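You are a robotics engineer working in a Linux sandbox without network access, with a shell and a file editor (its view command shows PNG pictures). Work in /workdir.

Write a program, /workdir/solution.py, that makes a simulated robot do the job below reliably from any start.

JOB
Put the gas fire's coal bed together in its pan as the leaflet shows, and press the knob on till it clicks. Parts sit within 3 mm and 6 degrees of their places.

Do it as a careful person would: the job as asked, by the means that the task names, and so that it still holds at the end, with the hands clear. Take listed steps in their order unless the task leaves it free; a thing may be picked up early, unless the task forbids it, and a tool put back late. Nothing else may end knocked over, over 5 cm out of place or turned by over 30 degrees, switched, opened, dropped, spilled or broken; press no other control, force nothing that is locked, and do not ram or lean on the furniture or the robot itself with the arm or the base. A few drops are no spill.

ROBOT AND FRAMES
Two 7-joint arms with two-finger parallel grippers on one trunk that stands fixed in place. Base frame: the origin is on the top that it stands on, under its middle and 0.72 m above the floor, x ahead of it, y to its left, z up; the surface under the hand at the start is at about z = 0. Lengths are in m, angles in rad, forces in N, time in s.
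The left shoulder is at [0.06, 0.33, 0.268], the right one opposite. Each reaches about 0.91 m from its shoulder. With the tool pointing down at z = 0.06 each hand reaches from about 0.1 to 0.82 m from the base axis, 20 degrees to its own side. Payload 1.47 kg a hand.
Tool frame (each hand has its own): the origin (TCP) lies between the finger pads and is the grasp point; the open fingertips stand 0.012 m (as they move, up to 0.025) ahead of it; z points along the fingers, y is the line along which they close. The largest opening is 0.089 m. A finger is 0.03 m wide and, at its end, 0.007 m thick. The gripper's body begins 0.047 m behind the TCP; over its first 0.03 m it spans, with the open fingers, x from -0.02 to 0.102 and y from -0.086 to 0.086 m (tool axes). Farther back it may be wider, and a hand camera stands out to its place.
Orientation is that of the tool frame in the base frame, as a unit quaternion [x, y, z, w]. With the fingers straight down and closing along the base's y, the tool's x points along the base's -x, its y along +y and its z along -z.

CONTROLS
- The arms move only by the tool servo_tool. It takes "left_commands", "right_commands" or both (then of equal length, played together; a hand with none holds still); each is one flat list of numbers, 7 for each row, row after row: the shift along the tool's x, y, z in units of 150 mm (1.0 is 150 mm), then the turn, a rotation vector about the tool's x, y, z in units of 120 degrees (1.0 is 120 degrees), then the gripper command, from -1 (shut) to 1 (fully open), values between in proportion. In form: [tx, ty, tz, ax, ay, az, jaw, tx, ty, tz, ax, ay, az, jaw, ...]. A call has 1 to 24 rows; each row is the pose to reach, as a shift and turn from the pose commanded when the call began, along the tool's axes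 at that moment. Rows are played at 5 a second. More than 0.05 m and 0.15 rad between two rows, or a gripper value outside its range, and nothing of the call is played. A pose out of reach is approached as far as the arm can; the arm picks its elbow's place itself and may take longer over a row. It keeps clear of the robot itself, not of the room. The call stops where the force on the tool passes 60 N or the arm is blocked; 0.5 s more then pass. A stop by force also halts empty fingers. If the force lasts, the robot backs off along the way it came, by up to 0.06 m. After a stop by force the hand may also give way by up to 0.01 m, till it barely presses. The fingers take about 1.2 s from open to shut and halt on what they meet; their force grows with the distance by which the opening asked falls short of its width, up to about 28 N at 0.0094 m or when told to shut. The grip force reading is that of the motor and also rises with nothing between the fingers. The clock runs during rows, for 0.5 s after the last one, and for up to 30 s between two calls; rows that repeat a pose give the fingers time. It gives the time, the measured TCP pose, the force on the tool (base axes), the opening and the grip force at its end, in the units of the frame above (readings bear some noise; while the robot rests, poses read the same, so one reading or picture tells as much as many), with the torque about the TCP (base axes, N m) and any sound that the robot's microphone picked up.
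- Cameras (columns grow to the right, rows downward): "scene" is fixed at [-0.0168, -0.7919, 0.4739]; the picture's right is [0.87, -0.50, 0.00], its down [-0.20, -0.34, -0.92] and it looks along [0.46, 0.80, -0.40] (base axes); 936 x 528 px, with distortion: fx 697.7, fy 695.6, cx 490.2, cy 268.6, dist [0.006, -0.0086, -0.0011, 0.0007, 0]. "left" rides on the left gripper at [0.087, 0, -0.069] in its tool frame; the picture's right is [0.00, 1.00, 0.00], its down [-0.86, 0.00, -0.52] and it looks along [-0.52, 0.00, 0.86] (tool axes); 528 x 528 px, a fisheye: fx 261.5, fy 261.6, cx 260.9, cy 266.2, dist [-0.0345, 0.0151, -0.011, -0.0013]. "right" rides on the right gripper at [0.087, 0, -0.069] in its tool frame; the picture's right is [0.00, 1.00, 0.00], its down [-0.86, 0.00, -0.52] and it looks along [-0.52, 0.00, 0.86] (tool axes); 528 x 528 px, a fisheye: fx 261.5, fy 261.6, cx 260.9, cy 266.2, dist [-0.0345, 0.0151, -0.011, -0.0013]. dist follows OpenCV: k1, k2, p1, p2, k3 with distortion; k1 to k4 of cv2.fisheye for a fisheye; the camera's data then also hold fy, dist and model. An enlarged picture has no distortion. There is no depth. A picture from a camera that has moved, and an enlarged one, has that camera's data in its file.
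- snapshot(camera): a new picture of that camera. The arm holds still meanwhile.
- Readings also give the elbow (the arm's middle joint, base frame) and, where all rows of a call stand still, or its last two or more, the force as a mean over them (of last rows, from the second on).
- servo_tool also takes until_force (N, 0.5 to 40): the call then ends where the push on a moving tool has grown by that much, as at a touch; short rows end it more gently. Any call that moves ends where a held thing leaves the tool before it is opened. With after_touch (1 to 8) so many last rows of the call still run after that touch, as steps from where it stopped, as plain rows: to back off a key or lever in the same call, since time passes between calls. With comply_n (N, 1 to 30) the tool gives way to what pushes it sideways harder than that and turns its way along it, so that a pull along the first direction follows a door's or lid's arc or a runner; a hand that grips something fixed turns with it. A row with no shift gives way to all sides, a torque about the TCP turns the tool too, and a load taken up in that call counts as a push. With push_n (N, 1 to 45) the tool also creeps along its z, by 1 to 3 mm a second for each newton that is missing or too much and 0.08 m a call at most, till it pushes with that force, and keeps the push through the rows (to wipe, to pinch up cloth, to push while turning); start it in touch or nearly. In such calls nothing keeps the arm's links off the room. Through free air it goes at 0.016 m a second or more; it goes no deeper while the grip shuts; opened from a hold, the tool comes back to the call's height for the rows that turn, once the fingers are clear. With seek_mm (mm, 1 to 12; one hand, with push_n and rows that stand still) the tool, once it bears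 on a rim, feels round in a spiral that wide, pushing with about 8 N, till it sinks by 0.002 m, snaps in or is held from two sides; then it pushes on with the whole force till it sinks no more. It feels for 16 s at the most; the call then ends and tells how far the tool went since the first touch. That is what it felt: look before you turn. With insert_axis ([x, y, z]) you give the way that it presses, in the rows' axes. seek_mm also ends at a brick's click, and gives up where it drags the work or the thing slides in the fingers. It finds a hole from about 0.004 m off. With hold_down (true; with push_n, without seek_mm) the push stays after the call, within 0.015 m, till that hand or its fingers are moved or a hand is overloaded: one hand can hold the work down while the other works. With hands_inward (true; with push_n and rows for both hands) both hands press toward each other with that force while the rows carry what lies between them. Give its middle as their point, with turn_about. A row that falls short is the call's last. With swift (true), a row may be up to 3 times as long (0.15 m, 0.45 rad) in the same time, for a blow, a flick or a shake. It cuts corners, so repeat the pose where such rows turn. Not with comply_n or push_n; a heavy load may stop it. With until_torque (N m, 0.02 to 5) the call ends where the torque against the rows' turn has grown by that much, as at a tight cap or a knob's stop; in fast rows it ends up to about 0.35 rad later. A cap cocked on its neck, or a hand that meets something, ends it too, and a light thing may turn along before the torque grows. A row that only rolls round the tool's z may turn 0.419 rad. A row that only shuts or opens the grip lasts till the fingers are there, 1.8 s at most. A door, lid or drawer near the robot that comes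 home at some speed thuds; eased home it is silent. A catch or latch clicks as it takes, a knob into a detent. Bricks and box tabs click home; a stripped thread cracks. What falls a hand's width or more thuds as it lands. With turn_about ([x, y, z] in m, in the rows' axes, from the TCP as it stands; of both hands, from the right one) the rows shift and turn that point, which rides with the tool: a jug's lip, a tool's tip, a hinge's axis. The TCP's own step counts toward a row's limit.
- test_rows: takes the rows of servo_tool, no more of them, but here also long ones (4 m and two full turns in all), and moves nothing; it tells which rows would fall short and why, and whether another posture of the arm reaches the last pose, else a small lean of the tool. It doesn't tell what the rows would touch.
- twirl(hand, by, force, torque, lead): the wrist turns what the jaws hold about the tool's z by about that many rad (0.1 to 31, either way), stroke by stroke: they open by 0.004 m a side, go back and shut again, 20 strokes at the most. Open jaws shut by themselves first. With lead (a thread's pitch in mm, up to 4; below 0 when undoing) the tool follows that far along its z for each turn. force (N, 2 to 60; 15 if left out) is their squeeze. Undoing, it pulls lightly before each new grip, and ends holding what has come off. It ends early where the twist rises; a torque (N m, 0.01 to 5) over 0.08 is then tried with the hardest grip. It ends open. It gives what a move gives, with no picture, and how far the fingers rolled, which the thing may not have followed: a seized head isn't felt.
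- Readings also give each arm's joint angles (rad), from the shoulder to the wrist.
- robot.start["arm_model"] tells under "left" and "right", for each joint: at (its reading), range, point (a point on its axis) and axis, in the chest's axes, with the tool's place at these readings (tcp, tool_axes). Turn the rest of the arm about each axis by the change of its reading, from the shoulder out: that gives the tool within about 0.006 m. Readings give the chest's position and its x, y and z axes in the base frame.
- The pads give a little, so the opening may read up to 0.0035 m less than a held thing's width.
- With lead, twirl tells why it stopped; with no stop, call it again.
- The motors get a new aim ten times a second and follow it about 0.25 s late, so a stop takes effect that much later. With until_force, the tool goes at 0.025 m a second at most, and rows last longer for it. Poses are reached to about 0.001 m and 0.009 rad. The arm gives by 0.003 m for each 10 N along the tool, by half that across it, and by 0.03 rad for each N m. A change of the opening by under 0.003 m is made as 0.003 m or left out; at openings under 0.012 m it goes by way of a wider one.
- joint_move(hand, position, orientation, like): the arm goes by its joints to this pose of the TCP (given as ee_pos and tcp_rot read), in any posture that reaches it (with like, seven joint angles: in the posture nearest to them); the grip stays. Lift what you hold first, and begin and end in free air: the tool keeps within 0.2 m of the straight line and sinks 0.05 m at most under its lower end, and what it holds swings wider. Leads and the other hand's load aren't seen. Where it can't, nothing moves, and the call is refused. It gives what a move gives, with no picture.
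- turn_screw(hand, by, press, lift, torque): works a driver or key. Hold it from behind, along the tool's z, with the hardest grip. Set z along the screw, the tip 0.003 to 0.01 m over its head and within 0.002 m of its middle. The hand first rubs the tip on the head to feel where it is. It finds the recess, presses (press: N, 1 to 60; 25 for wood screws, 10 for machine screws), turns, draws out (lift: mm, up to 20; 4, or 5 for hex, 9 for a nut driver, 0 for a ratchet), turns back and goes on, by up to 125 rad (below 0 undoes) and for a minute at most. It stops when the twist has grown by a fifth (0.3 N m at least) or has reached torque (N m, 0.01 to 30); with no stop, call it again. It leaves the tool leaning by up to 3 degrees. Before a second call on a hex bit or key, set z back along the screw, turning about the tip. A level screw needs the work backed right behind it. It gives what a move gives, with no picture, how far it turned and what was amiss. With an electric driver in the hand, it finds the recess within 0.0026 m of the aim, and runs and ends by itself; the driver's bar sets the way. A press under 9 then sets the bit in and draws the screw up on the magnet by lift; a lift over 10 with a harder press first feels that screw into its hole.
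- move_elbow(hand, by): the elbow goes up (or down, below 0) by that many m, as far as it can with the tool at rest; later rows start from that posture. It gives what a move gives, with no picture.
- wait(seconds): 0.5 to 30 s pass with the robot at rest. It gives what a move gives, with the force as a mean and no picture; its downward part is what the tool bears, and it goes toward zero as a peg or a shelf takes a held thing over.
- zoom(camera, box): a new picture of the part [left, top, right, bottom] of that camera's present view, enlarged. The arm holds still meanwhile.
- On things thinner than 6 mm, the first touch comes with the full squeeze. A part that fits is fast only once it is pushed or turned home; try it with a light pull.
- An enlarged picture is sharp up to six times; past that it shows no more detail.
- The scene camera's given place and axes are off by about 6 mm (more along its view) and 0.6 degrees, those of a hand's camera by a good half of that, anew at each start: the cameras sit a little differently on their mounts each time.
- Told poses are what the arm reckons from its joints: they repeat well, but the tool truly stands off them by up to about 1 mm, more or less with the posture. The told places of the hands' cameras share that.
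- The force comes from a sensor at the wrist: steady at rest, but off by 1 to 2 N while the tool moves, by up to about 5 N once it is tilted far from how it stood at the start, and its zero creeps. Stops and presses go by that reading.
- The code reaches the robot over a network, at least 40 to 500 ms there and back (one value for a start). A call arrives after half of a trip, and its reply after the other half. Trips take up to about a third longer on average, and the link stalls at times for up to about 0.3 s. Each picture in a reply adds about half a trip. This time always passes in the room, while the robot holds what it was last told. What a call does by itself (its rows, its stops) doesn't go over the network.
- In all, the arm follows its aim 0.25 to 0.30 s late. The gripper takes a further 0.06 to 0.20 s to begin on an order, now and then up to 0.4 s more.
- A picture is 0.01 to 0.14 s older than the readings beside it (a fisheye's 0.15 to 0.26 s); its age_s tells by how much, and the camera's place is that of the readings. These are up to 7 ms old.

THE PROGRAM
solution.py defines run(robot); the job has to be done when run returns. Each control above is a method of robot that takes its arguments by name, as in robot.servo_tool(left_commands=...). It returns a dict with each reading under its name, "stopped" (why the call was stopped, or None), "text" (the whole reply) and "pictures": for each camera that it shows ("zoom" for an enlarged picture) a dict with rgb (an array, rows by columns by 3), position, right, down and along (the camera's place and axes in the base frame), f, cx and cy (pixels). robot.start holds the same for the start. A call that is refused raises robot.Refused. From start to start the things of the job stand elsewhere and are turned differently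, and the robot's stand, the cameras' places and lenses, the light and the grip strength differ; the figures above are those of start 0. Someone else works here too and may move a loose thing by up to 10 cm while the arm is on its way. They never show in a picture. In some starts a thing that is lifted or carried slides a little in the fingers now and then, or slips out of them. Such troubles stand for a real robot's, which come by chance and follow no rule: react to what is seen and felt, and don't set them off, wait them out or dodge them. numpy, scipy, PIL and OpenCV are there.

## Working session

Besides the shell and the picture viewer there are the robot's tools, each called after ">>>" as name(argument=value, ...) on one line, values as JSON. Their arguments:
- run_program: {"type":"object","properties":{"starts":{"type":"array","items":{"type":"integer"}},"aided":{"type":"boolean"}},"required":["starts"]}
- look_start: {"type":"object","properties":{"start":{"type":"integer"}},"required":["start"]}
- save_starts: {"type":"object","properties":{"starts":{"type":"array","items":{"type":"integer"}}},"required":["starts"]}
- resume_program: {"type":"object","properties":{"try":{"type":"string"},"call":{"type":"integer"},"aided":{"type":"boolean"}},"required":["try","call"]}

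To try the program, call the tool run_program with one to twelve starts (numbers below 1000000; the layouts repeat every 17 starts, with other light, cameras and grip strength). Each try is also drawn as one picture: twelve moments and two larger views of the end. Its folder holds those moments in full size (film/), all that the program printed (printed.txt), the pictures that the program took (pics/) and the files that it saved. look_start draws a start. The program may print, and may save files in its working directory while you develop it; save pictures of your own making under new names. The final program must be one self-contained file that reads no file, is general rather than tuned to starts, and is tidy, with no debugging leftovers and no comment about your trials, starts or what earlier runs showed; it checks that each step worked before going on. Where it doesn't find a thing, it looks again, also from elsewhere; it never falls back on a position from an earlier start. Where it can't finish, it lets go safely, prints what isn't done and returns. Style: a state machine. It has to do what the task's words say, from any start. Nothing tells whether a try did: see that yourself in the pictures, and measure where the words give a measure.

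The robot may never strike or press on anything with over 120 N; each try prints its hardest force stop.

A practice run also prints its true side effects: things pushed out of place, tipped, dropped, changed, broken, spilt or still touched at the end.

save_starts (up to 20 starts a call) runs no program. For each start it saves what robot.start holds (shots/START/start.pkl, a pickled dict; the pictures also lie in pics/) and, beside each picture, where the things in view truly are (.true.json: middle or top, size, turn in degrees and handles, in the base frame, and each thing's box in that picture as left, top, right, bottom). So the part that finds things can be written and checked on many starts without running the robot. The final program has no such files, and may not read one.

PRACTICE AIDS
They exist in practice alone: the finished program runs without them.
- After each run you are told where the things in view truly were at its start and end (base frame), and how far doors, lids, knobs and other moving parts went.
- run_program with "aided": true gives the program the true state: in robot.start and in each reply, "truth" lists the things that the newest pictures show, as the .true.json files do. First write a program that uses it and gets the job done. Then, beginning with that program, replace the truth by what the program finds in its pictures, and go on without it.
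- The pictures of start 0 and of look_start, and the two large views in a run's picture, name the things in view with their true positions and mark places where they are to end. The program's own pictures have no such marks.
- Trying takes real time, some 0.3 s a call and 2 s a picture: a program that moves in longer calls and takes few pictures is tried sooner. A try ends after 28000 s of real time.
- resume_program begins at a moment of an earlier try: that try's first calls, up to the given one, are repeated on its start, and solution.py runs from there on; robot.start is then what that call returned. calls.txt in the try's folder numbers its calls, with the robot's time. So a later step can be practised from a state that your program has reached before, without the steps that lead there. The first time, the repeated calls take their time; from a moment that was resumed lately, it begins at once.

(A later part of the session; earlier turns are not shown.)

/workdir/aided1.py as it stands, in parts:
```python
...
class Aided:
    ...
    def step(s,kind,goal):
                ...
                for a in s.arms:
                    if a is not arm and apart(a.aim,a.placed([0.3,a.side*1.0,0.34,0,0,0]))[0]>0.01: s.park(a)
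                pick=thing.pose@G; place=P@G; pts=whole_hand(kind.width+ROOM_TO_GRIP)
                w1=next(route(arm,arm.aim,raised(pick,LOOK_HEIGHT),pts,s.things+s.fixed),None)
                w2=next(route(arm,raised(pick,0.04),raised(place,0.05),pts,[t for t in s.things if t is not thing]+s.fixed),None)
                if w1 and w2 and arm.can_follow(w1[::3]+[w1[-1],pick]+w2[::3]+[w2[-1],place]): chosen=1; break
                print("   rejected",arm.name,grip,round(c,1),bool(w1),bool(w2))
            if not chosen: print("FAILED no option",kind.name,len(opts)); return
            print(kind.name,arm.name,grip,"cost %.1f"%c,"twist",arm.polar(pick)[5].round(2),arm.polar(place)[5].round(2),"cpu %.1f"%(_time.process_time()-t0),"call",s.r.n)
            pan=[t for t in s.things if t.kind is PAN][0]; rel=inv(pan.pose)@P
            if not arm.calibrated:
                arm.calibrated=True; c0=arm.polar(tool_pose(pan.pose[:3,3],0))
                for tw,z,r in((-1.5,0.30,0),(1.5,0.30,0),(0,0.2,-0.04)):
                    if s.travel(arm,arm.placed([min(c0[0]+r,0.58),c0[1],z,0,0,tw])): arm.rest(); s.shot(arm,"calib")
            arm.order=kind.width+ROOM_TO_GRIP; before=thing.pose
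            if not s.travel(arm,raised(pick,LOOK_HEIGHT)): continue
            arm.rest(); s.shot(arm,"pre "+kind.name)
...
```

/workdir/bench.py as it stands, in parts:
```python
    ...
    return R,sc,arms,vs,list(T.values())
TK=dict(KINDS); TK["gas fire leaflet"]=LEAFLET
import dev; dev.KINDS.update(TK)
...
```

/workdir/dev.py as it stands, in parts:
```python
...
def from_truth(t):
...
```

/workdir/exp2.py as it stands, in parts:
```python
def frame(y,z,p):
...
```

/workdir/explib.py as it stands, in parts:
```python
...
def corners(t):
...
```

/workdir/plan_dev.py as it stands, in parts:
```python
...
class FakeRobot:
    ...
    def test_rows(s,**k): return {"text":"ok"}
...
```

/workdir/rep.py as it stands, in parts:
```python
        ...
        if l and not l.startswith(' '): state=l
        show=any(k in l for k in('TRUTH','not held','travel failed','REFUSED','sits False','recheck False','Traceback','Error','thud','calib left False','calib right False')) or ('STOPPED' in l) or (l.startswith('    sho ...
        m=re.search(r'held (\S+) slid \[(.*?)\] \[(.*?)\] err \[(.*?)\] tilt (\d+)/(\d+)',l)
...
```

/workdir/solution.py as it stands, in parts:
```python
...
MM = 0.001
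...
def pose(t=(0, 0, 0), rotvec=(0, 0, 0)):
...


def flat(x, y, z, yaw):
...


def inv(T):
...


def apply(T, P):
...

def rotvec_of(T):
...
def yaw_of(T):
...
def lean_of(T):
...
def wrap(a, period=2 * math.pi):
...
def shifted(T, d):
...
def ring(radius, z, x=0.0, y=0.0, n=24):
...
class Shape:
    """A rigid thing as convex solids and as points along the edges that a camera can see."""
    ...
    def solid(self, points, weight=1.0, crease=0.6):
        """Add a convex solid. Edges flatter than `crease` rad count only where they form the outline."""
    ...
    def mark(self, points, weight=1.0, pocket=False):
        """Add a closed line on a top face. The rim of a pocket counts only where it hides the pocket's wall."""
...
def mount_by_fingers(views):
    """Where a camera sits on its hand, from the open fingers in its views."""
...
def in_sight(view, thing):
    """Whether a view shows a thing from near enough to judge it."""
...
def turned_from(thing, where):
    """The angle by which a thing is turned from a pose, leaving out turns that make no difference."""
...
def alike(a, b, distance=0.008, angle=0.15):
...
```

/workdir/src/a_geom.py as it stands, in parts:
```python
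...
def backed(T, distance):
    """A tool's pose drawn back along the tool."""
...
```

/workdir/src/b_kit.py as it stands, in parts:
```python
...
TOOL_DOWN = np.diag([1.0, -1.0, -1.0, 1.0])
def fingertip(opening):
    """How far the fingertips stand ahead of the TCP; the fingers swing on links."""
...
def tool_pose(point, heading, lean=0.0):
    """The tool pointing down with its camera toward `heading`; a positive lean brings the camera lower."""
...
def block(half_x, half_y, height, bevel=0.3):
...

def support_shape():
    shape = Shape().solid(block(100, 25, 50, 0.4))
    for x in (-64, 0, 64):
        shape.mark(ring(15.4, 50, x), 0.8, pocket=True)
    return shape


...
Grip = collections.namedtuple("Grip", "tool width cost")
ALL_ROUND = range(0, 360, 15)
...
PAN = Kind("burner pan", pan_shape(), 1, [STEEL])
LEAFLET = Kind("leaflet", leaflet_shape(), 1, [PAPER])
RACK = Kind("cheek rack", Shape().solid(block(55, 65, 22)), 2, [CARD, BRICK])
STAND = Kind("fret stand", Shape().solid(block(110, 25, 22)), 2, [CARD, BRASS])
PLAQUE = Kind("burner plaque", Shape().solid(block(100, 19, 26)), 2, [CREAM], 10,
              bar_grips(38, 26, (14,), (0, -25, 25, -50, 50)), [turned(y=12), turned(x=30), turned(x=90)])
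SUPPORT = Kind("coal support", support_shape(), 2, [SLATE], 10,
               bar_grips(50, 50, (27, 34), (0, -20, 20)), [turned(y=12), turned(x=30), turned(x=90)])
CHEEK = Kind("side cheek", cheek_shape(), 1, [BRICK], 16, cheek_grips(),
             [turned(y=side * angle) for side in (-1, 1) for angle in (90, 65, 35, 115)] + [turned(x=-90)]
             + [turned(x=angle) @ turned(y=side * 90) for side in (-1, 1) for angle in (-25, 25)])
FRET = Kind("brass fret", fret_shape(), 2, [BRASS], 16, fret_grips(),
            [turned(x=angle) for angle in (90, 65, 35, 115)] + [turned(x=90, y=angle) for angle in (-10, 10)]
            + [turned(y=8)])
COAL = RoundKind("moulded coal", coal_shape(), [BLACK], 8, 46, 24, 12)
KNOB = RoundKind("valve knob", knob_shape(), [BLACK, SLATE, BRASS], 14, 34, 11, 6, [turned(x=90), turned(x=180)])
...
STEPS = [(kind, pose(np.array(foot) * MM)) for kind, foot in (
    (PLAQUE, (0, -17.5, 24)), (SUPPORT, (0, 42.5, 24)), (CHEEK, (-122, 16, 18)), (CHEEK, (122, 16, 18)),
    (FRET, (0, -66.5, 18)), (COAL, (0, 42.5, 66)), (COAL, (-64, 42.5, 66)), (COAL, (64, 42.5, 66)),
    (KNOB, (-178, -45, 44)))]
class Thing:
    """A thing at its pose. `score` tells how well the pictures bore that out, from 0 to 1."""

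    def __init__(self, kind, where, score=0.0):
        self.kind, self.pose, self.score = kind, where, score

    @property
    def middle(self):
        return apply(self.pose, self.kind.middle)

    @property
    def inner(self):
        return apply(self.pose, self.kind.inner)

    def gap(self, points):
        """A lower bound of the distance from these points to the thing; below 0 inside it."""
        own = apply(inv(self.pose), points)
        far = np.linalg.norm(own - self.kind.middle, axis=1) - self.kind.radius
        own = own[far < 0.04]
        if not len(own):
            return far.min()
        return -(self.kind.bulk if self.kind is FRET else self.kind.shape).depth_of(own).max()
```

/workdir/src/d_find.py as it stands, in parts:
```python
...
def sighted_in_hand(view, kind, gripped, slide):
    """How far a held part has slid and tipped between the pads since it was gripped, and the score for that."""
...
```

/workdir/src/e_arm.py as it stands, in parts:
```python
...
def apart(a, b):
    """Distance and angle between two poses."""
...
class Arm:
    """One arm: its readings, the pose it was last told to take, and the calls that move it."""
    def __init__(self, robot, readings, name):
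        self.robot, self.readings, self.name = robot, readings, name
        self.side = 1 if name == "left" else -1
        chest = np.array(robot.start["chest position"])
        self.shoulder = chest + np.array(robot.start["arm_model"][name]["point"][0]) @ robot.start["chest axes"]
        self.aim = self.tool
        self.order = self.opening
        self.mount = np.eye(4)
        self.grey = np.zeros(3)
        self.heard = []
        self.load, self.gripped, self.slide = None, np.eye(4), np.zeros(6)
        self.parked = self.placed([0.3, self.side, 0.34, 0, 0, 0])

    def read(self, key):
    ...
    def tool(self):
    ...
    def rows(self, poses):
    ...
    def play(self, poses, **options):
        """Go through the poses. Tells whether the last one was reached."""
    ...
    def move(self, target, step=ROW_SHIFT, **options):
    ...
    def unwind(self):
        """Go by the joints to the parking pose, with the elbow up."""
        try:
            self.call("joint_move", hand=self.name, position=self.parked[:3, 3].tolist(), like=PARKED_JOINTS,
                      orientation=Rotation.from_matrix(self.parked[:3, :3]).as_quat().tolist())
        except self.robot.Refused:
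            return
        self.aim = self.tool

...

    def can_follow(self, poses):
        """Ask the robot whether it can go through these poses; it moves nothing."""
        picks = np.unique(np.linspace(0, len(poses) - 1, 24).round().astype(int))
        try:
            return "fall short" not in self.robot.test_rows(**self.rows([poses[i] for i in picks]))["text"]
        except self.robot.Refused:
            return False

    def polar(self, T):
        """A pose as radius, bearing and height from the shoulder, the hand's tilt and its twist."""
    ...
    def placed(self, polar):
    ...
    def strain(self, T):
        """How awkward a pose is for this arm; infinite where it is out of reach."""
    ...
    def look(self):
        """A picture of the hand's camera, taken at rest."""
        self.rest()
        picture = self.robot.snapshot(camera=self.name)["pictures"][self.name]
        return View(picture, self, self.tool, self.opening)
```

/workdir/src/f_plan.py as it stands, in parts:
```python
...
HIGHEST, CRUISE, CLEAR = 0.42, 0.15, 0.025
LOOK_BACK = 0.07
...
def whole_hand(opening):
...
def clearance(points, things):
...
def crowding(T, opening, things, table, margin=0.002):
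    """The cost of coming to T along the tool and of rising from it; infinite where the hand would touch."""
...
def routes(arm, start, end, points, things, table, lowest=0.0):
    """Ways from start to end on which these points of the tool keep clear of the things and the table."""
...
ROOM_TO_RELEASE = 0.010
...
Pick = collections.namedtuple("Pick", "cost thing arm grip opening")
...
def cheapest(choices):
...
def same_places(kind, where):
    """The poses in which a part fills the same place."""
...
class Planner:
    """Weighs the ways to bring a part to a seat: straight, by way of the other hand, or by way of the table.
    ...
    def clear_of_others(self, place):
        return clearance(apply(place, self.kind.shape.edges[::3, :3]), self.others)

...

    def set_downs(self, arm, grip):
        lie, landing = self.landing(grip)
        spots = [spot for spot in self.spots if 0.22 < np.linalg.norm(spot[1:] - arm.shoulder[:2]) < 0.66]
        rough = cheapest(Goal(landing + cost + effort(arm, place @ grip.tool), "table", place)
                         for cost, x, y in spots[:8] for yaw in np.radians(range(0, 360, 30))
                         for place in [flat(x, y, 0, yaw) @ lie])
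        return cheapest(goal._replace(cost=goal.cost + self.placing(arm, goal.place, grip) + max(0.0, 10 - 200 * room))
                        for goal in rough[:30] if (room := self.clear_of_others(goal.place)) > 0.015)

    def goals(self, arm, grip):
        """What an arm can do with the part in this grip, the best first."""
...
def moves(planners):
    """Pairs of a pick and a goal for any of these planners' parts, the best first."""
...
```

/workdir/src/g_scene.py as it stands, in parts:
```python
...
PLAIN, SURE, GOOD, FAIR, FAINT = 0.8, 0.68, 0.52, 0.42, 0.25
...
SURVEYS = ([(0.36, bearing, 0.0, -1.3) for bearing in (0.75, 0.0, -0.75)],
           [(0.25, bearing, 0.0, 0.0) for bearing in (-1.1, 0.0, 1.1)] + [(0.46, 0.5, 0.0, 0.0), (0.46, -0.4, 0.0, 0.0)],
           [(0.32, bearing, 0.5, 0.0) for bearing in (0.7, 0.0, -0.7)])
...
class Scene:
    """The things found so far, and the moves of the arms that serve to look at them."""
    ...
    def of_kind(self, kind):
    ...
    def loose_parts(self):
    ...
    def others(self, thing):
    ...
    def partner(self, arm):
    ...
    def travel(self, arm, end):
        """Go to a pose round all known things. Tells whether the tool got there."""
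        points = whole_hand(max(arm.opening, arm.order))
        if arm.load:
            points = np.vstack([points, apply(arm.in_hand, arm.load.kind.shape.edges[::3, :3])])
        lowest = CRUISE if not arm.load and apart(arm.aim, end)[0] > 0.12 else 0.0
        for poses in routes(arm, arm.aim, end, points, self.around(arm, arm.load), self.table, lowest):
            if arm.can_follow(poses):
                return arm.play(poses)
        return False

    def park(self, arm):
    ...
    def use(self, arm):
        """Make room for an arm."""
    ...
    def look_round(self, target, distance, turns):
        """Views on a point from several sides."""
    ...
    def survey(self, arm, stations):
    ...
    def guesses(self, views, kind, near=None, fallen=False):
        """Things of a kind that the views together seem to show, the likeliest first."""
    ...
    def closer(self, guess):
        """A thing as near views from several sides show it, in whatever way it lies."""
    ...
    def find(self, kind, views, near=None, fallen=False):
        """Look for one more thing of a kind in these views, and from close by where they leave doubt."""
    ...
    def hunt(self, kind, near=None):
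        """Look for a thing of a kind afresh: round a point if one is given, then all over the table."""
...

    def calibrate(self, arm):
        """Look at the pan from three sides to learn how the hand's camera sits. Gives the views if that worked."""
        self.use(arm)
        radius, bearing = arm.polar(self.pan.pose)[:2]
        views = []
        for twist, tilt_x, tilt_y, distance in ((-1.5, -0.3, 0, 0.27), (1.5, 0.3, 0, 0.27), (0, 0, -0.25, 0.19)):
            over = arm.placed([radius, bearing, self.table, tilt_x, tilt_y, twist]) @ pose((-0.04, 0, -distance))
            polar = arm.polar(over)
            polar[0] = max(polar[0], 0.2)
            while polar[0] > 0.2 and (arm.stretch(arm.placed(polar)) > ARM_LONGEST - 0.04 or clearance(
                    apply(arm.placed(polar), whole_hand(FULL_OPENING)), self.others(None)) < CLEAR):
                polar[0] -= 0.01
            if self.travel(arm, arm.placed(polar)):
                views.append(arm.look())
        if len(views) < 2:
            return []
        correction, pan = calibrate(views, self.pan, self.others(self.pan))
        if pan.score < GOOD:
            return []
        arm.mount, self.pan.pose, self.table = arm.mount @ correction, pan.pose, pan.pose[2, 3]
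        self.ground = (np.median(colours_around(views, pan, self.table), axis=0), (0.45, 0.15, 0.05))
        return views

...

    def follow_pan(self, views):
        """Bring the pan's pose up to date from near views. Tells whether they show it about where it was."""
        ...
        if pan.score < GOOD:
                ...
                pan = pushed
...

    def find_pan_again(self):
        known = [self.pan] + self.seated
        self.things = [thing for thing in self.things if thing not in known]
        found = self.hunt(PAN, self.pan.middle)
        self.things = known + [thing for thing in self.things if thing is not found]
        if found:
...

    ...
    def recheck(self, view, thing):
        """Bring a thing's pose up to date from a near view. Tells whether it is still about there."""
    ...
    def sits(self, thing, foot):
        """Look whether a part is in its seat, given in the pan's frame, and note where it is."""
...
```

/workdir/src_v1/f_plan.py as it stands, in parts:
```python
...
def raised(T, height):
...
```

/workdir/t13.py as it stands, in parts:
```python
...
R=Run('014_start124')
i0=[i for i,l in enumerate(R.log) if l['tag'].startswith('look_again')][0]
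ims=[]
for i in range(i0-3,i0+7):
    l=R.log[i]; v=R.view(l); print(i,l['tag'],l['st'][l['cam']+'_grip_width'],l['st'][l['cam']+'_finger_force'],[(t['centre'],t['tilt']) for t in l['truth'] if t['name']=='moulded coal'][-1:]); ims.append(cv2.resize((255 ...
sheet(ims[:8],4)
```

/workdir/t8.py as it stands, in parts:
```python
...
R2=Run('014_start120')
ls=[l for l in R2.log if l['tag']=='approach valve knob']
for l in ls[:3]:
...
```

```bash
cd /workdir && cat > src/h_job.py <<'EOF'


# ---------------------------------------------------------------- the job

MOST_ATTEMPTS = 14
HOVER = 0.010
KNOB_PUSH = 45

# Where to try, from the seat's middle in the pan's frame, while a part lands on the seat's rim.
PROBES = 1.2 * MM * np.array([(0, 0, 0), (0, 0, 0), (0, 1, 0), (0, -1, 0), (1, 0, 0), (-1, 0, 0),
                              (1, 1, 0), (-1, -1, 0), (1, -1, 0), (-1, 1, 0)])


class Job:
    """The state machine. Each state is a method that gives the next one, or None at the end."""

    def __init__(self, robot):
        self.robot, readings = robot, dict(robot.start)
        self.arms = [Arm(robot, readings, name) for name in ("left", "right")]
        self.scene = Scene(self.arms)
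        self.views = []
        self.placed = [None] * len(STEPS)
        self.attempts = collections.Counter()
        self.step = None                    # the step that the part in work is for; None if it is put aside
        self.pick = self.goal = None
        self.carries = self.misses = 0
        self.inspected = True
        self.trouble = ""

    def run(self):
        state = self.start
        while state:
            try:
                state = state()
            except self.robot.Refused as refusal:
                state = self.report if self.trouble else self.fail(f"the robot refused a call ({refusal})")

    def fail(self, trouble):
        self.trouble = trouble
        return self.finish

    @property
    def arm(self):
        return self.pick.arm

    @property
    def part(self):
        return self.pick.thing

    @property
    def clicked(self):
        return any("snap" in sound or "click" in sound for arm in self.arms for sound in arm.heard)

    # -- getting to know the table

    def start(self):
        for arm in self.arms:
            arm.move(raised(arm.aim, max(0.0, 0.33 - arm.aim[2, 3])))
        for arm in sorted(self.arms, key=lambda arm: -arm.side * arm.polar(arm.aim)[1]):
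            self.scene.park(arm)
        return self.find_pan

    def find_pan(self):
        scene = self.scene
        for arm in self.arms:
            views = scene.survey(arm, SURVEYS[0]) or [arm.look()]
            arm.mount = mount_by_fingers(views)
            self.views += views
        best = max(self.views, key=lambda view: max((pan.score for pan in scene.guesses([view], PAN)), default=0))
        scene.pan = scene.find(PAN, [best]) or scene.hunt(PAN)
        if not scene.pan:
            return self.fail("the pan was not found")
        scene.table = scene.pan.pose[2, 3]
        if not scene.find(LEAFLET, self.views):
            scene.hunt(LEAFLET)
        return self.calibrate

    def calibrate(self):
        views = [view for arm in self.arms[::-1] for view in self.scene.calibrate(arm) or self.scene.calibrate(arm)]
        self.views += views
        return self.take_stock if views else self.fail("the cameras got no good view of the pan")

    def take_stock(self):
        scene, parts = self.scene, [kind for kind, _ in STEPS]
        for leaflet in scene.of_kind(LEAFLET):
            leaflet.pose = refine([v for v in self.views if in_sight(v, leaflet)] or self.views, leaflet, []).pose
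        for kind in [RACK, STAND] + parts:
            scene.find(kind, self.views)
        for kind in parts:
            if len(scene.of_kind(kind)) < parts.count(kind):
                scene.hunt(kind)
        return self.choose

    # -- choosing

    def foot(self, step):
        """A step's seat in the pan's frame. A coal goes midway between its place and the hole under it."""
        kind, foot = STEPS[step]
        for support in self.scene.of_kind(SUPPORT) if kind is COAL else ():
            own = inv(self.scene.pan.pose) @ support.pose
            offsets = (apply(own, [(x, 0, 0) for x in HOLES]) - foot[:3, 3]) * (1, 1, 0)
            foot = shifted(foot, min(offsets, key=np.linalg.norm) / 2)
        return foot

    def seat(self, step):
        return None if step is None else self.scene.pan.pose @ self.foot(step)

    def options(self, step):
        """Groups of parts to move for a step, each with the step it is moved for, in the order to try them."""
        kind, loose = STEPS[step][0], self.scene.loose_parts()
        entering = [Thing(kind, raised(self.seat(step), height)) for height in (0.0, 0.025)]
        blocking = [thing for thing in loose if clearance(thing.surface, entering) < 0.003]
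        if len(blocking) > 1 or any(thing.kind is not kind for thing in blocking):
            yield blocking, None
        wanted = [thing for thing in loose if thing.kind is kind]
        astray = [thing for thing in wanted if self.scene.pan.gap(thing.surface) < 0.05]
        for group in ([thing for thing in blocking if thing.kind is kind], astray, wanted):
            yield group, step
        near_by = [thing for thing in loose if clearance(thing.surface, wanted + entering) < 0.05]
        yield [thing for thing in near_by if thing not in wanted] or near_by, None

    def choose(self):
        scene = self.scene
        if not self.inspected:
            return self.inspect
        if all(self.placed):
            return self.finish if self.clicked and self.attempts["press"] else self.press
        step = self.placed.index(None)
        kind = STEPS[step][0]
        self.attempts[step] += 1
        if self.attempts[step] > MOST_ATTEMPTS:
            return self.fail(f"the {kind.name} would not go into its place")
        if not any(thing.kind is kind for thing in scene.loose_parts()):
            return self.choose if scene.hunt(kind) else self.fail(f"no {kind.name} was found")
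        for group, self.step in self.options(step):
            for self.pick, goal in moves([Planner(scene, thing, self.seat(self.step)) for thing in group]):
                scene.use(self.arm)
                if self.feasible(goal):
                    return self.approach
        return self.fail(f"there is no way to take the {kind.name} to its place")

    def feasible(self, goal):
        """Ask the robot whether the arm can go to the part and on to the goal."""
        arm, scene, hand = self.arm, self.scene, whole_hand(self.pick.opening)
        pick, place = self.part.pose @ self.pick.grip.tool, goal.place @ self.pick.grip.tool
        rise = self.part.kind.depth + 0.015
        there = next(routes(arm, arm.aim, backed(pick, LOOK_BACK), hand, scene.others(None), scene.table, CRUISE), None)
        over = next(routes(arm, raised(pick, rise), raised(place, rise), hand, scene.others(self.part), scene.table), None)
        return there and over and arm.can_follow(there, [pick, raised(pick, rise)], over, [place])

    # -- taking a part

    def come_near(self, pick):
        pick.arm.order = pick.opening
        return self.scene.travel(pick.arm, backed(pick.thing.pose @ pick.grip.tool, LOOK_BACK))

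    def back_off(self, arm):
        arm.move(backed(arm.aim, LOOK_BACK), 0.02)

    def take(self, pick):
        """Go in and close the fingers on a part. Tells whether they hold it; if not, the hand has backed off."""
        _, thing, arm, grip, opening = pick
        expected, target = Thing(thing.kind, thing.pose), thing.pose @ grip.tool
        arm.move(backed(target, LOOK_BACK - 0.01))
        if arm.move(target, 0.005, until_force=10) and self.scene.recheck(arm.look(), thing):
            if alike(thing, expected, 0.004, 0.1):
                arm.grip(0.0)
                if abs(arm.opening - grip.width) < 0.006:
                    arm.load, arm.gripped, arm.slide = thing, inv(grip.tool), np.zeros(6)
                    return True
                arm.grip(opening)
        self.back_off(arm)
        return False

    def let_go(self, arm):
        if arm.load:
            arm.load.pose, arm.load = arm.tool @ arm.in_hand, None
        arm.grip(arm.opening + ROOM_TO_RELEASE + 0.002)
        self.back_off(arm)

    def watch_part(self):
        """Look how the held part sits in the fingers. Gives the view, or None if they are empty."""
        arm, part = self.arm, self.part
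        view = arm.look()
        if not arm.holding:
            return None
        slide, part.score = sighted_in_hand(view, part.kind, arm.gripped, arm.slide)
        if part.score > FAINT:
            arm.slide = slide
        part.pose = view.tool @ arm.in_hand
        return view

    def approach(self):
        planned = Thing(self.part.kind, self.part.pose)
        if not self.come_near(self.pick):
            self.scene.park(self.arm)
            return self.choose
        if not self.scene.recheck(self.arm.look(), self.part):
            return self.look_again
        return self.grasp if alike(self.part, planned, 0.006, 0.12) else self.choose

    def grasp(self):
        return self.lift if self.take(self.pick) else self.locate

    def lift(self):
        arm = self.arm
        for each in self.arms:
            each.heard.clear()
        self.carries = 0
        if not arm.move(raised(arm.aim, self.part.kind.depth + 0.015), 0.008, until_force=20) and arm.holding:
            return self.put_down
        return self.carry if self.watch_part() else self.lost

    # -- carrying it

    def tool_for(self, place, height=0.0):
        """The tool's pose with the held part so far above a place."""
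        return raised(place @ inv(self.arm.in_hand), height)

    def carry(self):
        arm, kind = self.arm, self.part.kind
        self.carries += 1
        seat = self.seat(self.step) if self.carries <= 4 else None
        grip = Grip(inv(arm.in_hand), self.pick.grip.width, 0.0)
        ways = {"seat": (kind.depth + 0.025, self.align), "hand": (0.0, self.hand_over), "table": (0.025, self.set_down)}
        for self.goal in Planner(self.scene, self.part, seat, margin=0.0).goals(arm, grip):
            height, state = ways[self.goal.way]
            if self.scene.travel(arm, self.tool_for(self.goal.place, height)):
                self.goal, self.misses = self.goal._replace(place=inv(self.scene.pan.pose) @ self.goal.place), 0
                return state
            if not self.watch_part():
                return self.lost
        return self.put_down

    def hand_over(self):
        scene, giver, taking = self.scene, self.arm, self.goal.taker
        if not self.watch_part():
            return self.lost
        if self.come_near(taking) and self.watch_part() and scene.recheck(taking.arm.look(), self.part):
            if self.take(taking):
                self.let_go(giver)
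                self.pick = taking
        scene.use(self.arm)
        return self.carry if self.watch_part() else self.lost

    def set_down(self):
        if not self.watch_part():
            return self.lost
        lowest = self.part.kind.lowest(self.part.pose)
        self.arm.move(raised(self.arm.aim, self.scene.table - lowest - 0.01), 0.003, until_force=4)
        self.let_go(self.arm)
        return self.locate

    def lower_to_touch(self, arm):
        arm.move(raised(arm.aim, self.scene.table - arm.aim[2, 3]), 0.005, until_force=5)
        self.let_go(arm)

    def put_down(self):
        """Put the part down where it is."""
        self.lower_to_touch(self.arm)
        self.inspected = not any(self.placed)
        return self.locate

    # -- seating it

    def seated_tool(self, height=0.0):
        return self.tool_for(self.scene.pan.pose @ shifted(self.goal.place, PROBES[self.misses]), height)

    def align(self):
        arm = self.arm
        for _ in range(4):
            view = self.watch_part()
            if not view:
                return self.lost
            if not self.scene.follow_pan([view]):
                self.step = None
                return self.carry
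            hover = self.seated_tool(self.part.kind.depth + HOVER)
            distance, angle = apart(hover, arm.tool)
            if not arm.move(hover, 0.006, until_force=8):
                return self.retreat
            if distance < 0.003 and angle < 0.025:
                break
        return self.insert

    def retreat(self):
        self.arm.move(raised(self.arm.aim, 0.02), 0.01)
        return self.carry if self.watch_part() else self.lost

    def insert(self):
        arm, depth = self.arm, self.part.kind.depth
        arm.move(self.seated_tool(depth + 0.004), 0.005, until_force=6)
        arm.move(self.seated_tool(-0.01), 0.002, until_force=6)
        if not arm.holding:
            return self.lost
        if arm.tool[2, 3] - self.seated_tool()[2, 3] < 0.5 * depth:
            return self.release
        if self.misses == len(PROBES) - 1:
            self.step = None
            return self.retreat
        self.misses += 1
        arm.move(raised(arm.aim, HOVER), 0.01)
        return self.align

    def release(self):
        self.let_go(self.arm)
        return self.check

    def check(self):
        """Turned as it was put in, the part has to be at the very place of its step."""
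        foot = shifted(self.goal.place, STEPS[self.step][1][:3, 3] - self.goal.place[:3, 3])
        if not self.scene.sits(self.part, foot):
            return self.locate
        self.placed[self.step] = self.part
        self.scene.seated.append(self.part)
        return self.choose

    # -- finding a part again

    def lost(self):
        self.let_go(self.arm)
        self.inspected = self.scene.pan.gap(self.part.middle[None]) > 0.15
        return self.look_again

    def locate(self):
        scene, part = self.scene, self.part
        if self.step is None and not scene.pan_stays():
            return self.fail("the pan was not found again")
        seen = scene.closer(part)
        if seen.score < GOOD:
            return self.look_again
        part.pose = seen.pose
        return self.choose

    def look_again(self):
        self.scene.things.remove(self.part)
        if not self.scene.hunt(self.part.kind, self.part.middle):
            return self.fail(f"the {self.part.kind.name} was not found again")
        return self.choose

    # -- the end

    def press(self):
        scene, knob = self.scene, self.placed[-1]
        self.attempts["press"] += 1
        if self.attempts["press"] > 4:
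            return self.fail("the knob did not click")
        top = apply(knob.pose, (0, 0, KNOB.shape.corners[:, 2].max()))
        choices = cheapest(
            Pick(arm.strain(T) + 20 * lean + (arm is not scene.active) + crowding(T, 0.0, scene.others(knob), scene.table),
                 knob, arm, Grip(inv(knob.pose) @ T, 0.0, 0.0), 0.0)
            for arm in self.arms for heading in np.radians(ALL_ROUND) for lean in (0.0, 0.2)
            for T in [backed(tool_pose(top, heading, lean), fingertip(0.0))])
        for _, _, arm, grip, _ in choices[:6]:
            scene.use(arm)
            arm.order, T = 0.0, knob.pose @ grip.tool
            if scene.travel(arm, raised(T, 0.02)):
                arm.grip(0.0)
                arm.move(raised(T, -0.008), 0.003, until_force=6)
                arm.play([arm.aim] * 15, push_n=KNOB_PUSH)
                arm.move(raised(T, 0.04), 0.02)
                break
        self.inspected = False
        return self.choose

    def inspect(self):
        """Look at each part that was put in; one that has left its seat is to be put in again."""
        scene, self.inspected = self.scene, True
        for step, thing in enumerate(self.placed):
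            if not thing or (thing.kind is KNOB and self.clicked):
                continue
            own, place = inv(scene.pan.pose) @ thing.pose, STEPS[step][1]
            foot = min(same_places(thing.kind, place), key=lambda foot: apart(foot, own)[1])
            if not scene.sits(thing, flat(*place[:3, 3], yaw_of(foot if thing.kind.turns else own))):
                self.placed[step] = None
                scene.seated.remove(thing)
                if thing.score < GOOD:
                    scene.things.remove(thing)
                    scene.hunt(thing.kind, thing.middle)
        return self.choose

    def finish(self):
        for arm in (self.scene.active, self.scene.partner(self.scene.active)):
            if arm.holding:
                self.lower_to_touch(arm)
            self.scene.park(arm)
        return self.report

    def report(self):
        undone = [kind.name for (kind, _), thing in zip(STEPS, self.placed) if not thing]
        if not self.trouble:
            print("The coal bed is laid and the knob has clicked on.")
            return None
        print(f"Not finished: {self.trouble}. Not in place: {', '.join(undone) or 'nothing'}.",
              f"The knob has {'' if self.clicked and self.placed[-1] else 'not '}clicked on.")
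        return None
EOF
cat > src/i_run.py <<'EOF'


def run(robot):
    Job(robot).run()
EOF
python - <<'EOF'
p='/workdir/src/b_kit.py'; s=open(p).read()
s=s.replace('''def support_shape():
    shape = Shape().solid(block(100, 25, 50, 0.4))
    for x in (-64, 0, 64):
        shape.mark(ring(15.4, 50, x), 0.8, pocket=True)''','''HOLES = (-0.064, 0.0, 0.064)


def support_shape():
    shape = Shape().solid(block(100, 25, 50, 0.4))
    for x in HOLES:
        shape.mark(ring(15.4, 50, x / MM), 0.8, pocket=True)''')
s=s.replace('''    def gap(self, points):''','''    @property
    def surface(self):
        return apply(self.pose, self.kind.shape.edges[::3, :3])

    def gap(self, points):''')
open(p,'w').write(s)
p='/workdir/src/f_plan.py'; s=open(p).read()
s=s.replace("clearance(apply(place, self.kind.shape.edges[::3, :3]), self.others)","clearance(Thing(self.kind, place).surface, self.others)")
open(p,'w').write(s)
p='/workdir/src/g_scene.py'; s=open(p).read()
s=s.replace("apply(arm.in_hand, arm.load.kind.shape.edges[::3, :3])","Thing(arm.load.kind, arm.in_hand).surface")
s=s.replace('''    def find_pan_again(self):
        known =''','''    def find_pan_again(self):
        """Look whether the pan is still at its place, and for it elsewhere if not. Tells whether it was found."""
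        if self.follow_pan(self.look_round(self.pan.middle, 0.2, (1.0, -1.0))):
            return True
        known =''')
open(p,'w').write(s)
p='/workdir/src/h_job.py'; s=open(p).read()
s=s.replace('''        if self.step is None and not scene.pan_stays():
            return self.fail("the pan was not found again")
''','')
s=s.replace('''            if not self.scene.follow_pan([view]):
                self.step = None
''','''            if not self.scene.follow_pan([view]):
                self.step, self.inspected = None, False
''')
s=s.replace('''        scene, self.inspected = self.scene, True
''','''        scene, self.inspected = self.scene, True
        if not scene.find_pan_again():
            return self.fail("the pan was not found again")
''')
s=s.replace("self.inspected = not any(self.placed)","self.inspected = False")
s=s.replace("self.inspected = self.scene.pan.gap(self.part.middle[None]) > 0.15","self.inspected &= self.scene.pan.gap(self.part.middle[None]) > 0.15")
open(p,'w').write(s)
p='/workdir/src/e_arm.py'; s=open(p).read()
s=s.replace('''    def can_follow(self, poses):
        """Ask the robot whether it can go through these poses; it moves nothing."""
        picks = np.unique(np.linspace(0, len(poses) - 1, 24).round().astype(int))
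        try:
            return "fall short" not in self.robot.test_rows(**self.rows([poses[i] for i in picks]))["text"]''','''    def can_follow(self, *legs):
        """Ask the robot whether it can go through these lists of poses; it moves nothing."""
        spare = (24 - 2 * len(legs)) / sum(len(leg) for leg in legs)
        poses = [leg[i] for leg in legs
                 for i in np.unique(np.linspace(0, len(leg) - 1, 2 + int(spare * len(leg))).round().astype(int))]
        try:
            return "fall short" not in self.robot.test_rows(**self.rows(poses))["text"]''')
open(p,'w').write(s)
EOF
cat > devlog.py <<'EOF'


import pickle as _pickle, time as _time, traceback as _tb
np.set_printoptions(precision=2,suppress=True,linewidth=200)
_F=open("dev.txt","w")
def say(*a): print(*a,file=_F,flush=True)
KINDS={k.name:k for k in (PAN,RACK,STAND,PLAQUE,SUPPORT,CHEEK,FRET,COAL,KNOB)}; KINDS["gas fire leaflet"]=LEAFLET
class Spy:
    def __init__(s, robot):
        s.r=robot; s.start=robot.start; s.Refused=robot.Refused; s.n=0; s.log=[]; s.tag=""; s.job=None
        s.st={k:v for k,v in robot.start.items() if k not in("pictures","arm_model","text")}; s.truth=robot.start.get("truth") or []; s.low={}
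    def __getattr__(s, name):
        f=getattr(s.r,name)
        def g(**kw):
            s.n+=1
            try: r=f(**kw)
            except s.Refused as e: say("      REFUSED",name,s.n,str(e)[:200]); raise
            if name=="test_rows" and "fall short" in r["text"]: say("      test_rows",s.n,r["text"][:160].replace("\n"," "))
            if name=="joint_move": say("      joint_move",kw["hand"],s.n,r["stopped"])
            if name not in("snapshot","zoom","test_rows"):
                s.st.update({k:v for k,v in r.items() if k not in("pictures","text","truth")})
                if r.get("heard"): say("      HEARD",r["heard"],"call",s.n)
                if r.get("stopped") and ("as much as was asked" not in r["stopped"] or not s.tag.startswith(("insert","press","set_down"))): say("      STOPPED call",s.n,r["stopped"][:100])
                for h in("left","right"):
                    if h+"_elbow" in r and r[h+"_elbow"][2]<s.low.get(h,(9,))[0]: s.low[h]=(r[h+"_elbow"][2],s.n)
            if r.get("pictures"):
                s.truth=r.get("truth") or []; j=s.job
                k=list(r["pictures"])[0]
                s.log.append(dict(n=s.n,tag=s.tag,cam=kw.get("camera"),key=k,st=dict(s.st),truth=s.truth,pic={a:b for a,b in r["pictures"][k].items() if a!="rgb"},
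                    things=[(t.kind.name,t.pose.copy(),t in j.scene.seated,j.pick is not None and t is j.part) for t in j.scene.things],mounts={a.name:a.mount for a in j.arms},
                    gripped={a.name:(a.gripped,a.slide) for a in j.arms},table=j.scene.table,ground=j.scene.ground,on_table=list(j.scene.on_table)))
            return r
        return g
    def off(s,t):
        ts=[x for x in s.truth if KINDS.get(x["name"]) is t.kind]
        if not ts: return ""
        P=apply(t.pose,t.kind.shape.corners); c=t.middle
        if t.kind is COAL: c=apply(t.pose,(0,0,0.021))
        x=min(ts,key=lambda x:np.linalg.norm(c-x["centre"])); e=(c-x["centre"])*1000
        return "err %s tilt %.0f/%s dyaw %.0f"%(e.round(1),math.degrees(lean_of(t.pose)),x["tilt"],math.degrees(wrap(yaw_of(t.pose)-math.radians(x["yaw"]),2*math.pi/(t.kind.turns or 1))))
def _wrap(cls,name,after):
    f=getattr(cls,name)
    def g(self,*a,**k):
        r=f(self,*a,**k); after(self,r,*a,**k); return r
    g.__name__=name
    setattr(cls,name,g)
def _t(t): return "%s %.2f at %s lean %.0f"%(t.kind.name,t.score,(t.middle*1000).round(),math.degrees(lean_of(t.pose))) if t else "None"
HOOKS=[]
def run(robot):
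    global refine, in_place
    spy=Spy(robot); job=spy.job=Job(spy); t0=_time.process_time(); seq=[]; last={}
    plain=refine
    def refine(views,thing,*a,**k):
        r=plain(views,thing,*a,**k)
        if thing.kind is PAN and a[1:] and a[1] is PAN_DRIFT: last["pan"]=r.score
        return r
    _wrap(Scene,"guesses",lambda s,r,v,k,*a,**kw: say("    guesses",k.name,len(v),[(round(float(t.score),2),(t.middle*1000).round().astype(int).tolist(),round(math.degrees(lean_of(t.pose)))) for t in r[:3]]))
    _wrap(Scene,"closer",lambda s,r,g,*a: say("    closer",_t(r),spy.off(r),"call",spy.n))
    _wrap(Scene,"calibrate",lambda s,r,a: say("    calib",a.name,bool(r),(a.mount[:3,3]*1000).round(1),(rotvec_of(a.mount)*1000).round(1),spy.off(s.pan)))
    _wrap(Scene,"travel",lambda s,r,a,*x,**k: r or say("      travel failed",a.name,a.polar(a.aim),a.polar(x[0]),"call",spy.n))
    _wrap(Scene,"recheck",lambda s,r,v,t: say("    recheck",r,spy.off(t)))
    _wrap(Scene,"follow_pan",lambda s,r,v: say("    pan",r,"%.2f"%last.get("pan",0),spy.off(s.pan)))
    _wrap(Scene,"hunt",lambda s,r,k,*a: say("    HUNT",k.name,_t(r),spy.off(r) if r else ""))
    def watched(j,r):
        if r is None: say("    not held",j.arm.opening); return
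        d=j.arm.slide; say("    held %.2f"%j.part.score,"slid",(d[:3]*1000).round(1),np.degrees(d[3:]).round(1),spy.off(j.part))
    _wrap(Job,"watch_part",watched)
    _wrap(Job,"take",lambda j,r,p: r or say("    TAKE FAILED",p.arm.name,spy.st[p.arm.name+"_grip_width"]))
    _wrap(Job,"insert",lambda j,r: say("    ->",r.__name__,"miss",j.misses))
    def sat(s,r,t,foot):
        d=inv(s.pan.pose@foot)@t.pose; say("    sits",r,t.kind.name,"%.2f"%t.score,(d[:3,3]*1000).round(1),"%.1f deg"%math.degrees(turned_from(t,s.pan.pose@foot)),spy.off(t))
    _wrap(Scene,"sits",sat)
    try:
        state=job.start
        while state:
            name=state.__name__; m=job.pick; spy.tag=name+(" "+m.thing.kind.name if m and name not in("choose","inspect") else "")
            if name not in("choose","release"): say(spy.tag,"call",spy.n,"t %.0f cpu %.0f"%(spy.st["time"],_time.process_time()-t0))
            state=state(); seq.append(name)
            for hook in HOOKS: state=hook(job,name,state) or state
            if state and state.__name__=="look_again": say("    TRUTH",[(x["centre"],x["size"],x["yaw"],x["tilt"]) for x in spy.truth if KINDS.get(x["name"]) is m.thing.kind])
            if name=="choose" and state.__name__=="approach": m=job.pick; say("CHOSE",m.thing.kind.name,m.arm.name,"step",job.step,"cost %.1f"%m.cost,"lean %.0f"%math.degrees(lean_of(m.thing.pose@m.grip.tool@TOOL_DOWN)),"width %.3f open %.3f"%(m.grip.width,m.opening))
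            if name=="carry" and job.goal: say("    GOAL",job.goal.way,"%.1f"%job.goal.cost,"yaw %.0f"%math.degrees(yaw_of(job.goal.place)),"tilt %.0f"%math.degrees(lean_of(job.goal.place)))
    except Exception: say(_tb.format_exc()); print("CRASH",_tb.format_exc()[-300:])
    finally:
        say("END",job.trouble or "ok","calls",spy.n,"pics",len(spy.log),"t %.0f cpu %.0f"%(spy.st["time"],_time.process_time()-t0),"elbows",spy.low,{k:seq.count(k) for k in("grasp","insert","lost","look_again","locate","hand_over","set_down","press") if seq.count(k)})
        _pickle.dump(spy.log,open("log.pkl","wb"))
EOF
cat > build.sh <<'EOF'
cd /workdir; cat src/[a-h]_*.py devlog.py $1 > solution.py; python -m pyflakes solution.py 2>/dev/null; python -c "import solution"
EOF
sh build.sh; python -m pyflakes --version; which flake8 pylint ruff pycodestyle
```

```text
python3.13: No module named pyflakes
which: no flake8 in (/usr/local/sbin:/usr/local/bin:/usr/sbin:/usr/bin:/sbin:/bin)
which: no pylint in (/usr/local/sbin:/usr/local/bin:/usr/sbin:/usr/bin:/sbin:/bin)
which: no ruff in (/usr/local/sbin:/usr/local/bin:/usr/sbin:/usr/bin:/sbin:/bin)
which: no pycodestyle in (/usr/local/sbin:/usr/local/bin:/usr/sbin:/usr/bin:/sbin:/bin)
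```

```bash
cd /workdir && cat > lint.py <<'EOF'
import ast,sys,builtins,symtable,re
src=open(sys.argv[1]).read(); tree=ast.parse(src); top=symtable.symtable(src,'x','exec')
defined={s.get_name() for s in top.get_symbols() if s.is_assigned() or s.is_imported() or s.is_namespace()}|set(dir(builtins))
def walk(t):
    for s in t.get_symbols():
        if s.is_global() and s.is_referenced() and s.get_name() not in defined: print('undefined',s.get_name(),'in',t.get_name())
        if t.get_type()=='function' and s.is_local() and not s.is_referenced() and not s.get_name().startswith(('_','.')) and s.get_name()!='self':
            def free(c): return any(s.get_name() in x.get_identifiers() or free(x) for x in c.get_children())
            if not free(t) and len(sys.argv)>2: print('unused local',s.get_name(),'in',t.get_name())
    for c in t.get_children(): walk(c)
walk(top)
attrs={n.attr for n in ast.walk(tree) if isinstance(n,ast.Attribute) and isinstance(n.ctx,ast.Store)}|{n.name for n in ast.walk(tree) if isinstance(n,ast.FunctionDef)}
for n in ast.walk(tree):
    if isinstance(n,ast.Attribute) and n.attr not in attrs and ((isinstance(n.value,ast.Name) and n.value.id in('self','scene','arm')) or (isinstance(n.value,ast.Attribute) and n.value.attr in('scene','arm'))): print('attr?',n.attr,n.lineno)
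if len(sys.argv)>2:
    for name in sorted((defined-set(dir(builtins)))|attrs):
        if len(re.findall(r'\b'+name+r'\b',src))<2: print('unused',name)
    for i,l in enumerate(src.split('\n')):
        if len(l)>120: print('long',i+1,len(l))
EOF
cat > build.sh <<'EOF'
cd /workdir; cat src/[a-h]_*.py devlog.py $1 > solution.py; cat src/[a-i]_*.py > final.py; python lint.py final.py; python -c "import solution"
EOF
sh build.sh; python - <<'EOF'
import pickle
L=pickle.load(open('/workdir/layouts.pkl','rb')); print(type(L), len(L)); k=list(L)[0] if isinstance(L,dict) else 0; print(k, str(L[k])[:900])
EOF
```

```text
<class 'dict'> 17
0 [{'name': 'burner pan', 'centre': [0.352, 0.175, 0.029], 'size': [0.35, 0.17, 0.058], 'yaw': -90.0, 'tilt': 0, 'foot_top_z': [0.0, 0.058], 'box': [316, 106, 510, 241]}, {'name': 'burner plaque', 'centre': [0.28, 0.391, 0.013], 'size': [0.2, 0.038, 0.026], 'yaw': 5.0, 'tilt': 0, 'foot_top_z': [0.0, 0.026], 'box': [459, 90, 539, 224]}, {'name': 'coal support', 'centre': [0.326, 0.517, 0.025], 'size': [0.2, 0.05, 0.05], 'yaw': 1.0, 'tilt': 0, 'foot_top_z': [0.0, 0.05], 'box': [490, 132, 543, 244]}, {'name': 'moulded coal', 'centre': [0.554, 0.003, 0.021], 'size': [0.047, 0.047, 0.042], 'yaw': -82.0, 'tilt': 0, 'foot_top_z': [0.0, 0.042], 'box': [306, 274, 333, 299]}, {'name': 'moulded coal', 'centre': [0.515, -0.075, 0.021], 'size': [0.047, 0.047, 0.042], 'yaw': 14.0, 'tilt': 0, 'foot_top_z': [0.0, 0.042], 'box': [261, 253, 290, 281]}, {'name': 'moulded coal', 'centre': [0.612, -0.206, 0.02
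```

```bash
cd /workdir && cat > plan_dev.py <<'EOF'
from dev import *
for f in sorted(glob.glob('/workdir/src/[e-h]_*.py')): exec(compile(open(f).read(),f,'exec'))
START=pickle.load(open(sorted(glob.glob('shots/*/start.pkl'))[0],'rb'))
NAMES={k.name:k for k in (PAN,RACK,STAND,PLAQUE,SUPPORT,CHEEK,FRET,COAL,KNOB,LEAFLET)}
class FakeRobot:
    Refused=ValueError
    def __init__(s,st={}): s.start=dict(START); s.start.update(st)
    def test_rows(s,**k): return {"text":"ok"}
def job_of(l):
    job=Job(FakeRobot(l['st'])); sc=job.scene; cur=None
    for name,T,seated,moving in l['things']:
        t=Thing(NAMES[name],T); sc.things.append(t)
        if seated: sc.seated.append(t)
        if moving: cur=t
        if name=='burner pan': sc.pan=t
    sc.table=l['table']; sc.ground=l['ground']; sc.on_table=l.get('on_table') or sc.on_table+[t.middle[:2] for t in sc.things]
    for a in job.arms:
        a.mount=l['mounts'][a.name]
        if 'gripped' in l: a.gripped,a.slide=l['gripped'][a.name]
    return job,sc,cur
def layout(i):
    job=Job(FakeRobot()); sc=job.scene
    for t in pickle.load(open('layouts.pkl','rb'))[i]:
        if t['name'] in KINDS: sc.things.append(Thing(KINDS[t['name']],from_truth(t)))
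    sc.pan=sc.of_kind(PAN)[0]; sc.table=sc.pan.pose[2,3]; sc.on_table+=[t.middle[:2] for t in sc.things]
    for a in job.arms: a.aim=a.parked
    return job,sc
def lean_deg(T): return round(math.degrees(lean_of(T@TOOL_DOWN)))
EOF
cat > t14.py <<'EOF'
from plan_dev import *
import time
for i in range(int(sys.argv[1]),17,2):
    job,sc=layout(i); out=[]; t0=time.time()
    for step,(kind,_) in enumerate(STEPS):
        for group,job.step in job.options(step):
            m=next(moves([Planner(sc,t,job.seat(job.step)) for t in group]),None)
            if m: break
        if not m: out.append('NONE'); break
        job.pick,goal=m; ok=job.feasible(goal)
        out.append('%s%s %.0f+%.0f%s%s'%(job.arm.name[0],'' if goal.way=='seat' else goal.way,m[0].cost,goal.cost,'' if ok else '!','*' if kind is COAL and apart(goal.place,job.seat(step))[1]>0.01 else ''))
        job.part.pose=goal.place if goal.way=='seat' else job.seat(step); sc.seated.append(job.part); job.placed[step]=job.part
    print(i,' | '.join(out),'%.0fs'%(time.time()-t0),flush=True)
EOF
(python t14.py 0 > b1.txt 2>&1 &  python t14.py 1 > b2.txt 2>&1; wait); cat b1.txt b2.txt
```

```text
0 l 2+5 | l 1+2 | r 2+4 | r 2+1 | r 1+1 | l 0+4 | l 0+4 | r 0+4 | l 3+1 5s
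2 l 0+4 | l 1+1 | r 2+1 | r 2+1 | r 2+1 | r 0+4 | l 1+4 | r 0+4 | r 1+2 8s
4 l 0+5 | l 1+2 | l 3+1 | r 2+1 | l 1+1 | l 2+4 | l 0+4 | r 0+5 | l 2+1 6s
6 l 2+5 | l 3+1 | r 2+1 | r 2+1 | r 2+1 | r 0+4 | r 0+4 | r 0+5 | r 1+1 6s
8 l 0+4 | l 1+1 | r 3+1 | r 4+1 | r 1+1 | l 1+4 | l 0+4 | r 0+4 | r 1+1 5s
10 l 0+5 | l 1+2 | l 3+1 | r 2+1 | l 1+1 | l 1+4 | l 1+4 | r 0+5 | l 3+1 7s
12 l 6+5 | l 1+2 | l 4+1 | l 4+1 | l 1+1 | l 0+4 | l 0+4 | l 0+4 | l 4+1 7s
14 l 0+4 | l 1+1 | r 2+1 | r 2+1 | r 1+0 | r 0+4 | r 0+4 | r 0+5 | l 0+1 6s
16 l 0+5 | l 1+2 | l 3+1 | l 3+1 | l 1+1 | l 0+4 | l 0+4 | l 0+4 | l 3+1 6s
1 l 3+5 | l 1+2 | l 3+1 | l 3+1 | l 1+0 | l 0+4 | l 0+4 | r 1+4 | l 3+1 7s
3 l 1+5 | l 3+1 | r 4+3 | r 4+1 | r 1+1 | l 0+4 | r 0+4 | r 0+5 | r 1+2 6s
5 l 2+5 | l 1+2 | r 2+1 | r 2+1 | r 1+0 | r 0+4 | r 0+4 | r 0+4 | r 0+1 4s
7 l 0+4 | l 1+1 | r 4+1 | r 4+1 | r 2+1 | r 0+4 | r 0+4 | r 0+4 | l 0+1 7s
9 l 4+5 | l 1+2 | l 3+1 | r 3+1 | l 1+0 | l 0+4 | l 0+4 | l 0+4 | l 4+1 4s
11 l 0+5 | l 1+2 | NONE 0s
13 l 0+5 | l 1+2 | l 4+1 | r 3+1 | l 1+0 | l 0+4 | l 0+4 | r 0+5 | l 9+1 7s
15 l 0+4 | l 1+1 | r 2+1 | r 2+1 | r 1+1 | l 0+4 | r 0+4 | r 0+4 | r 1+1 5s
```

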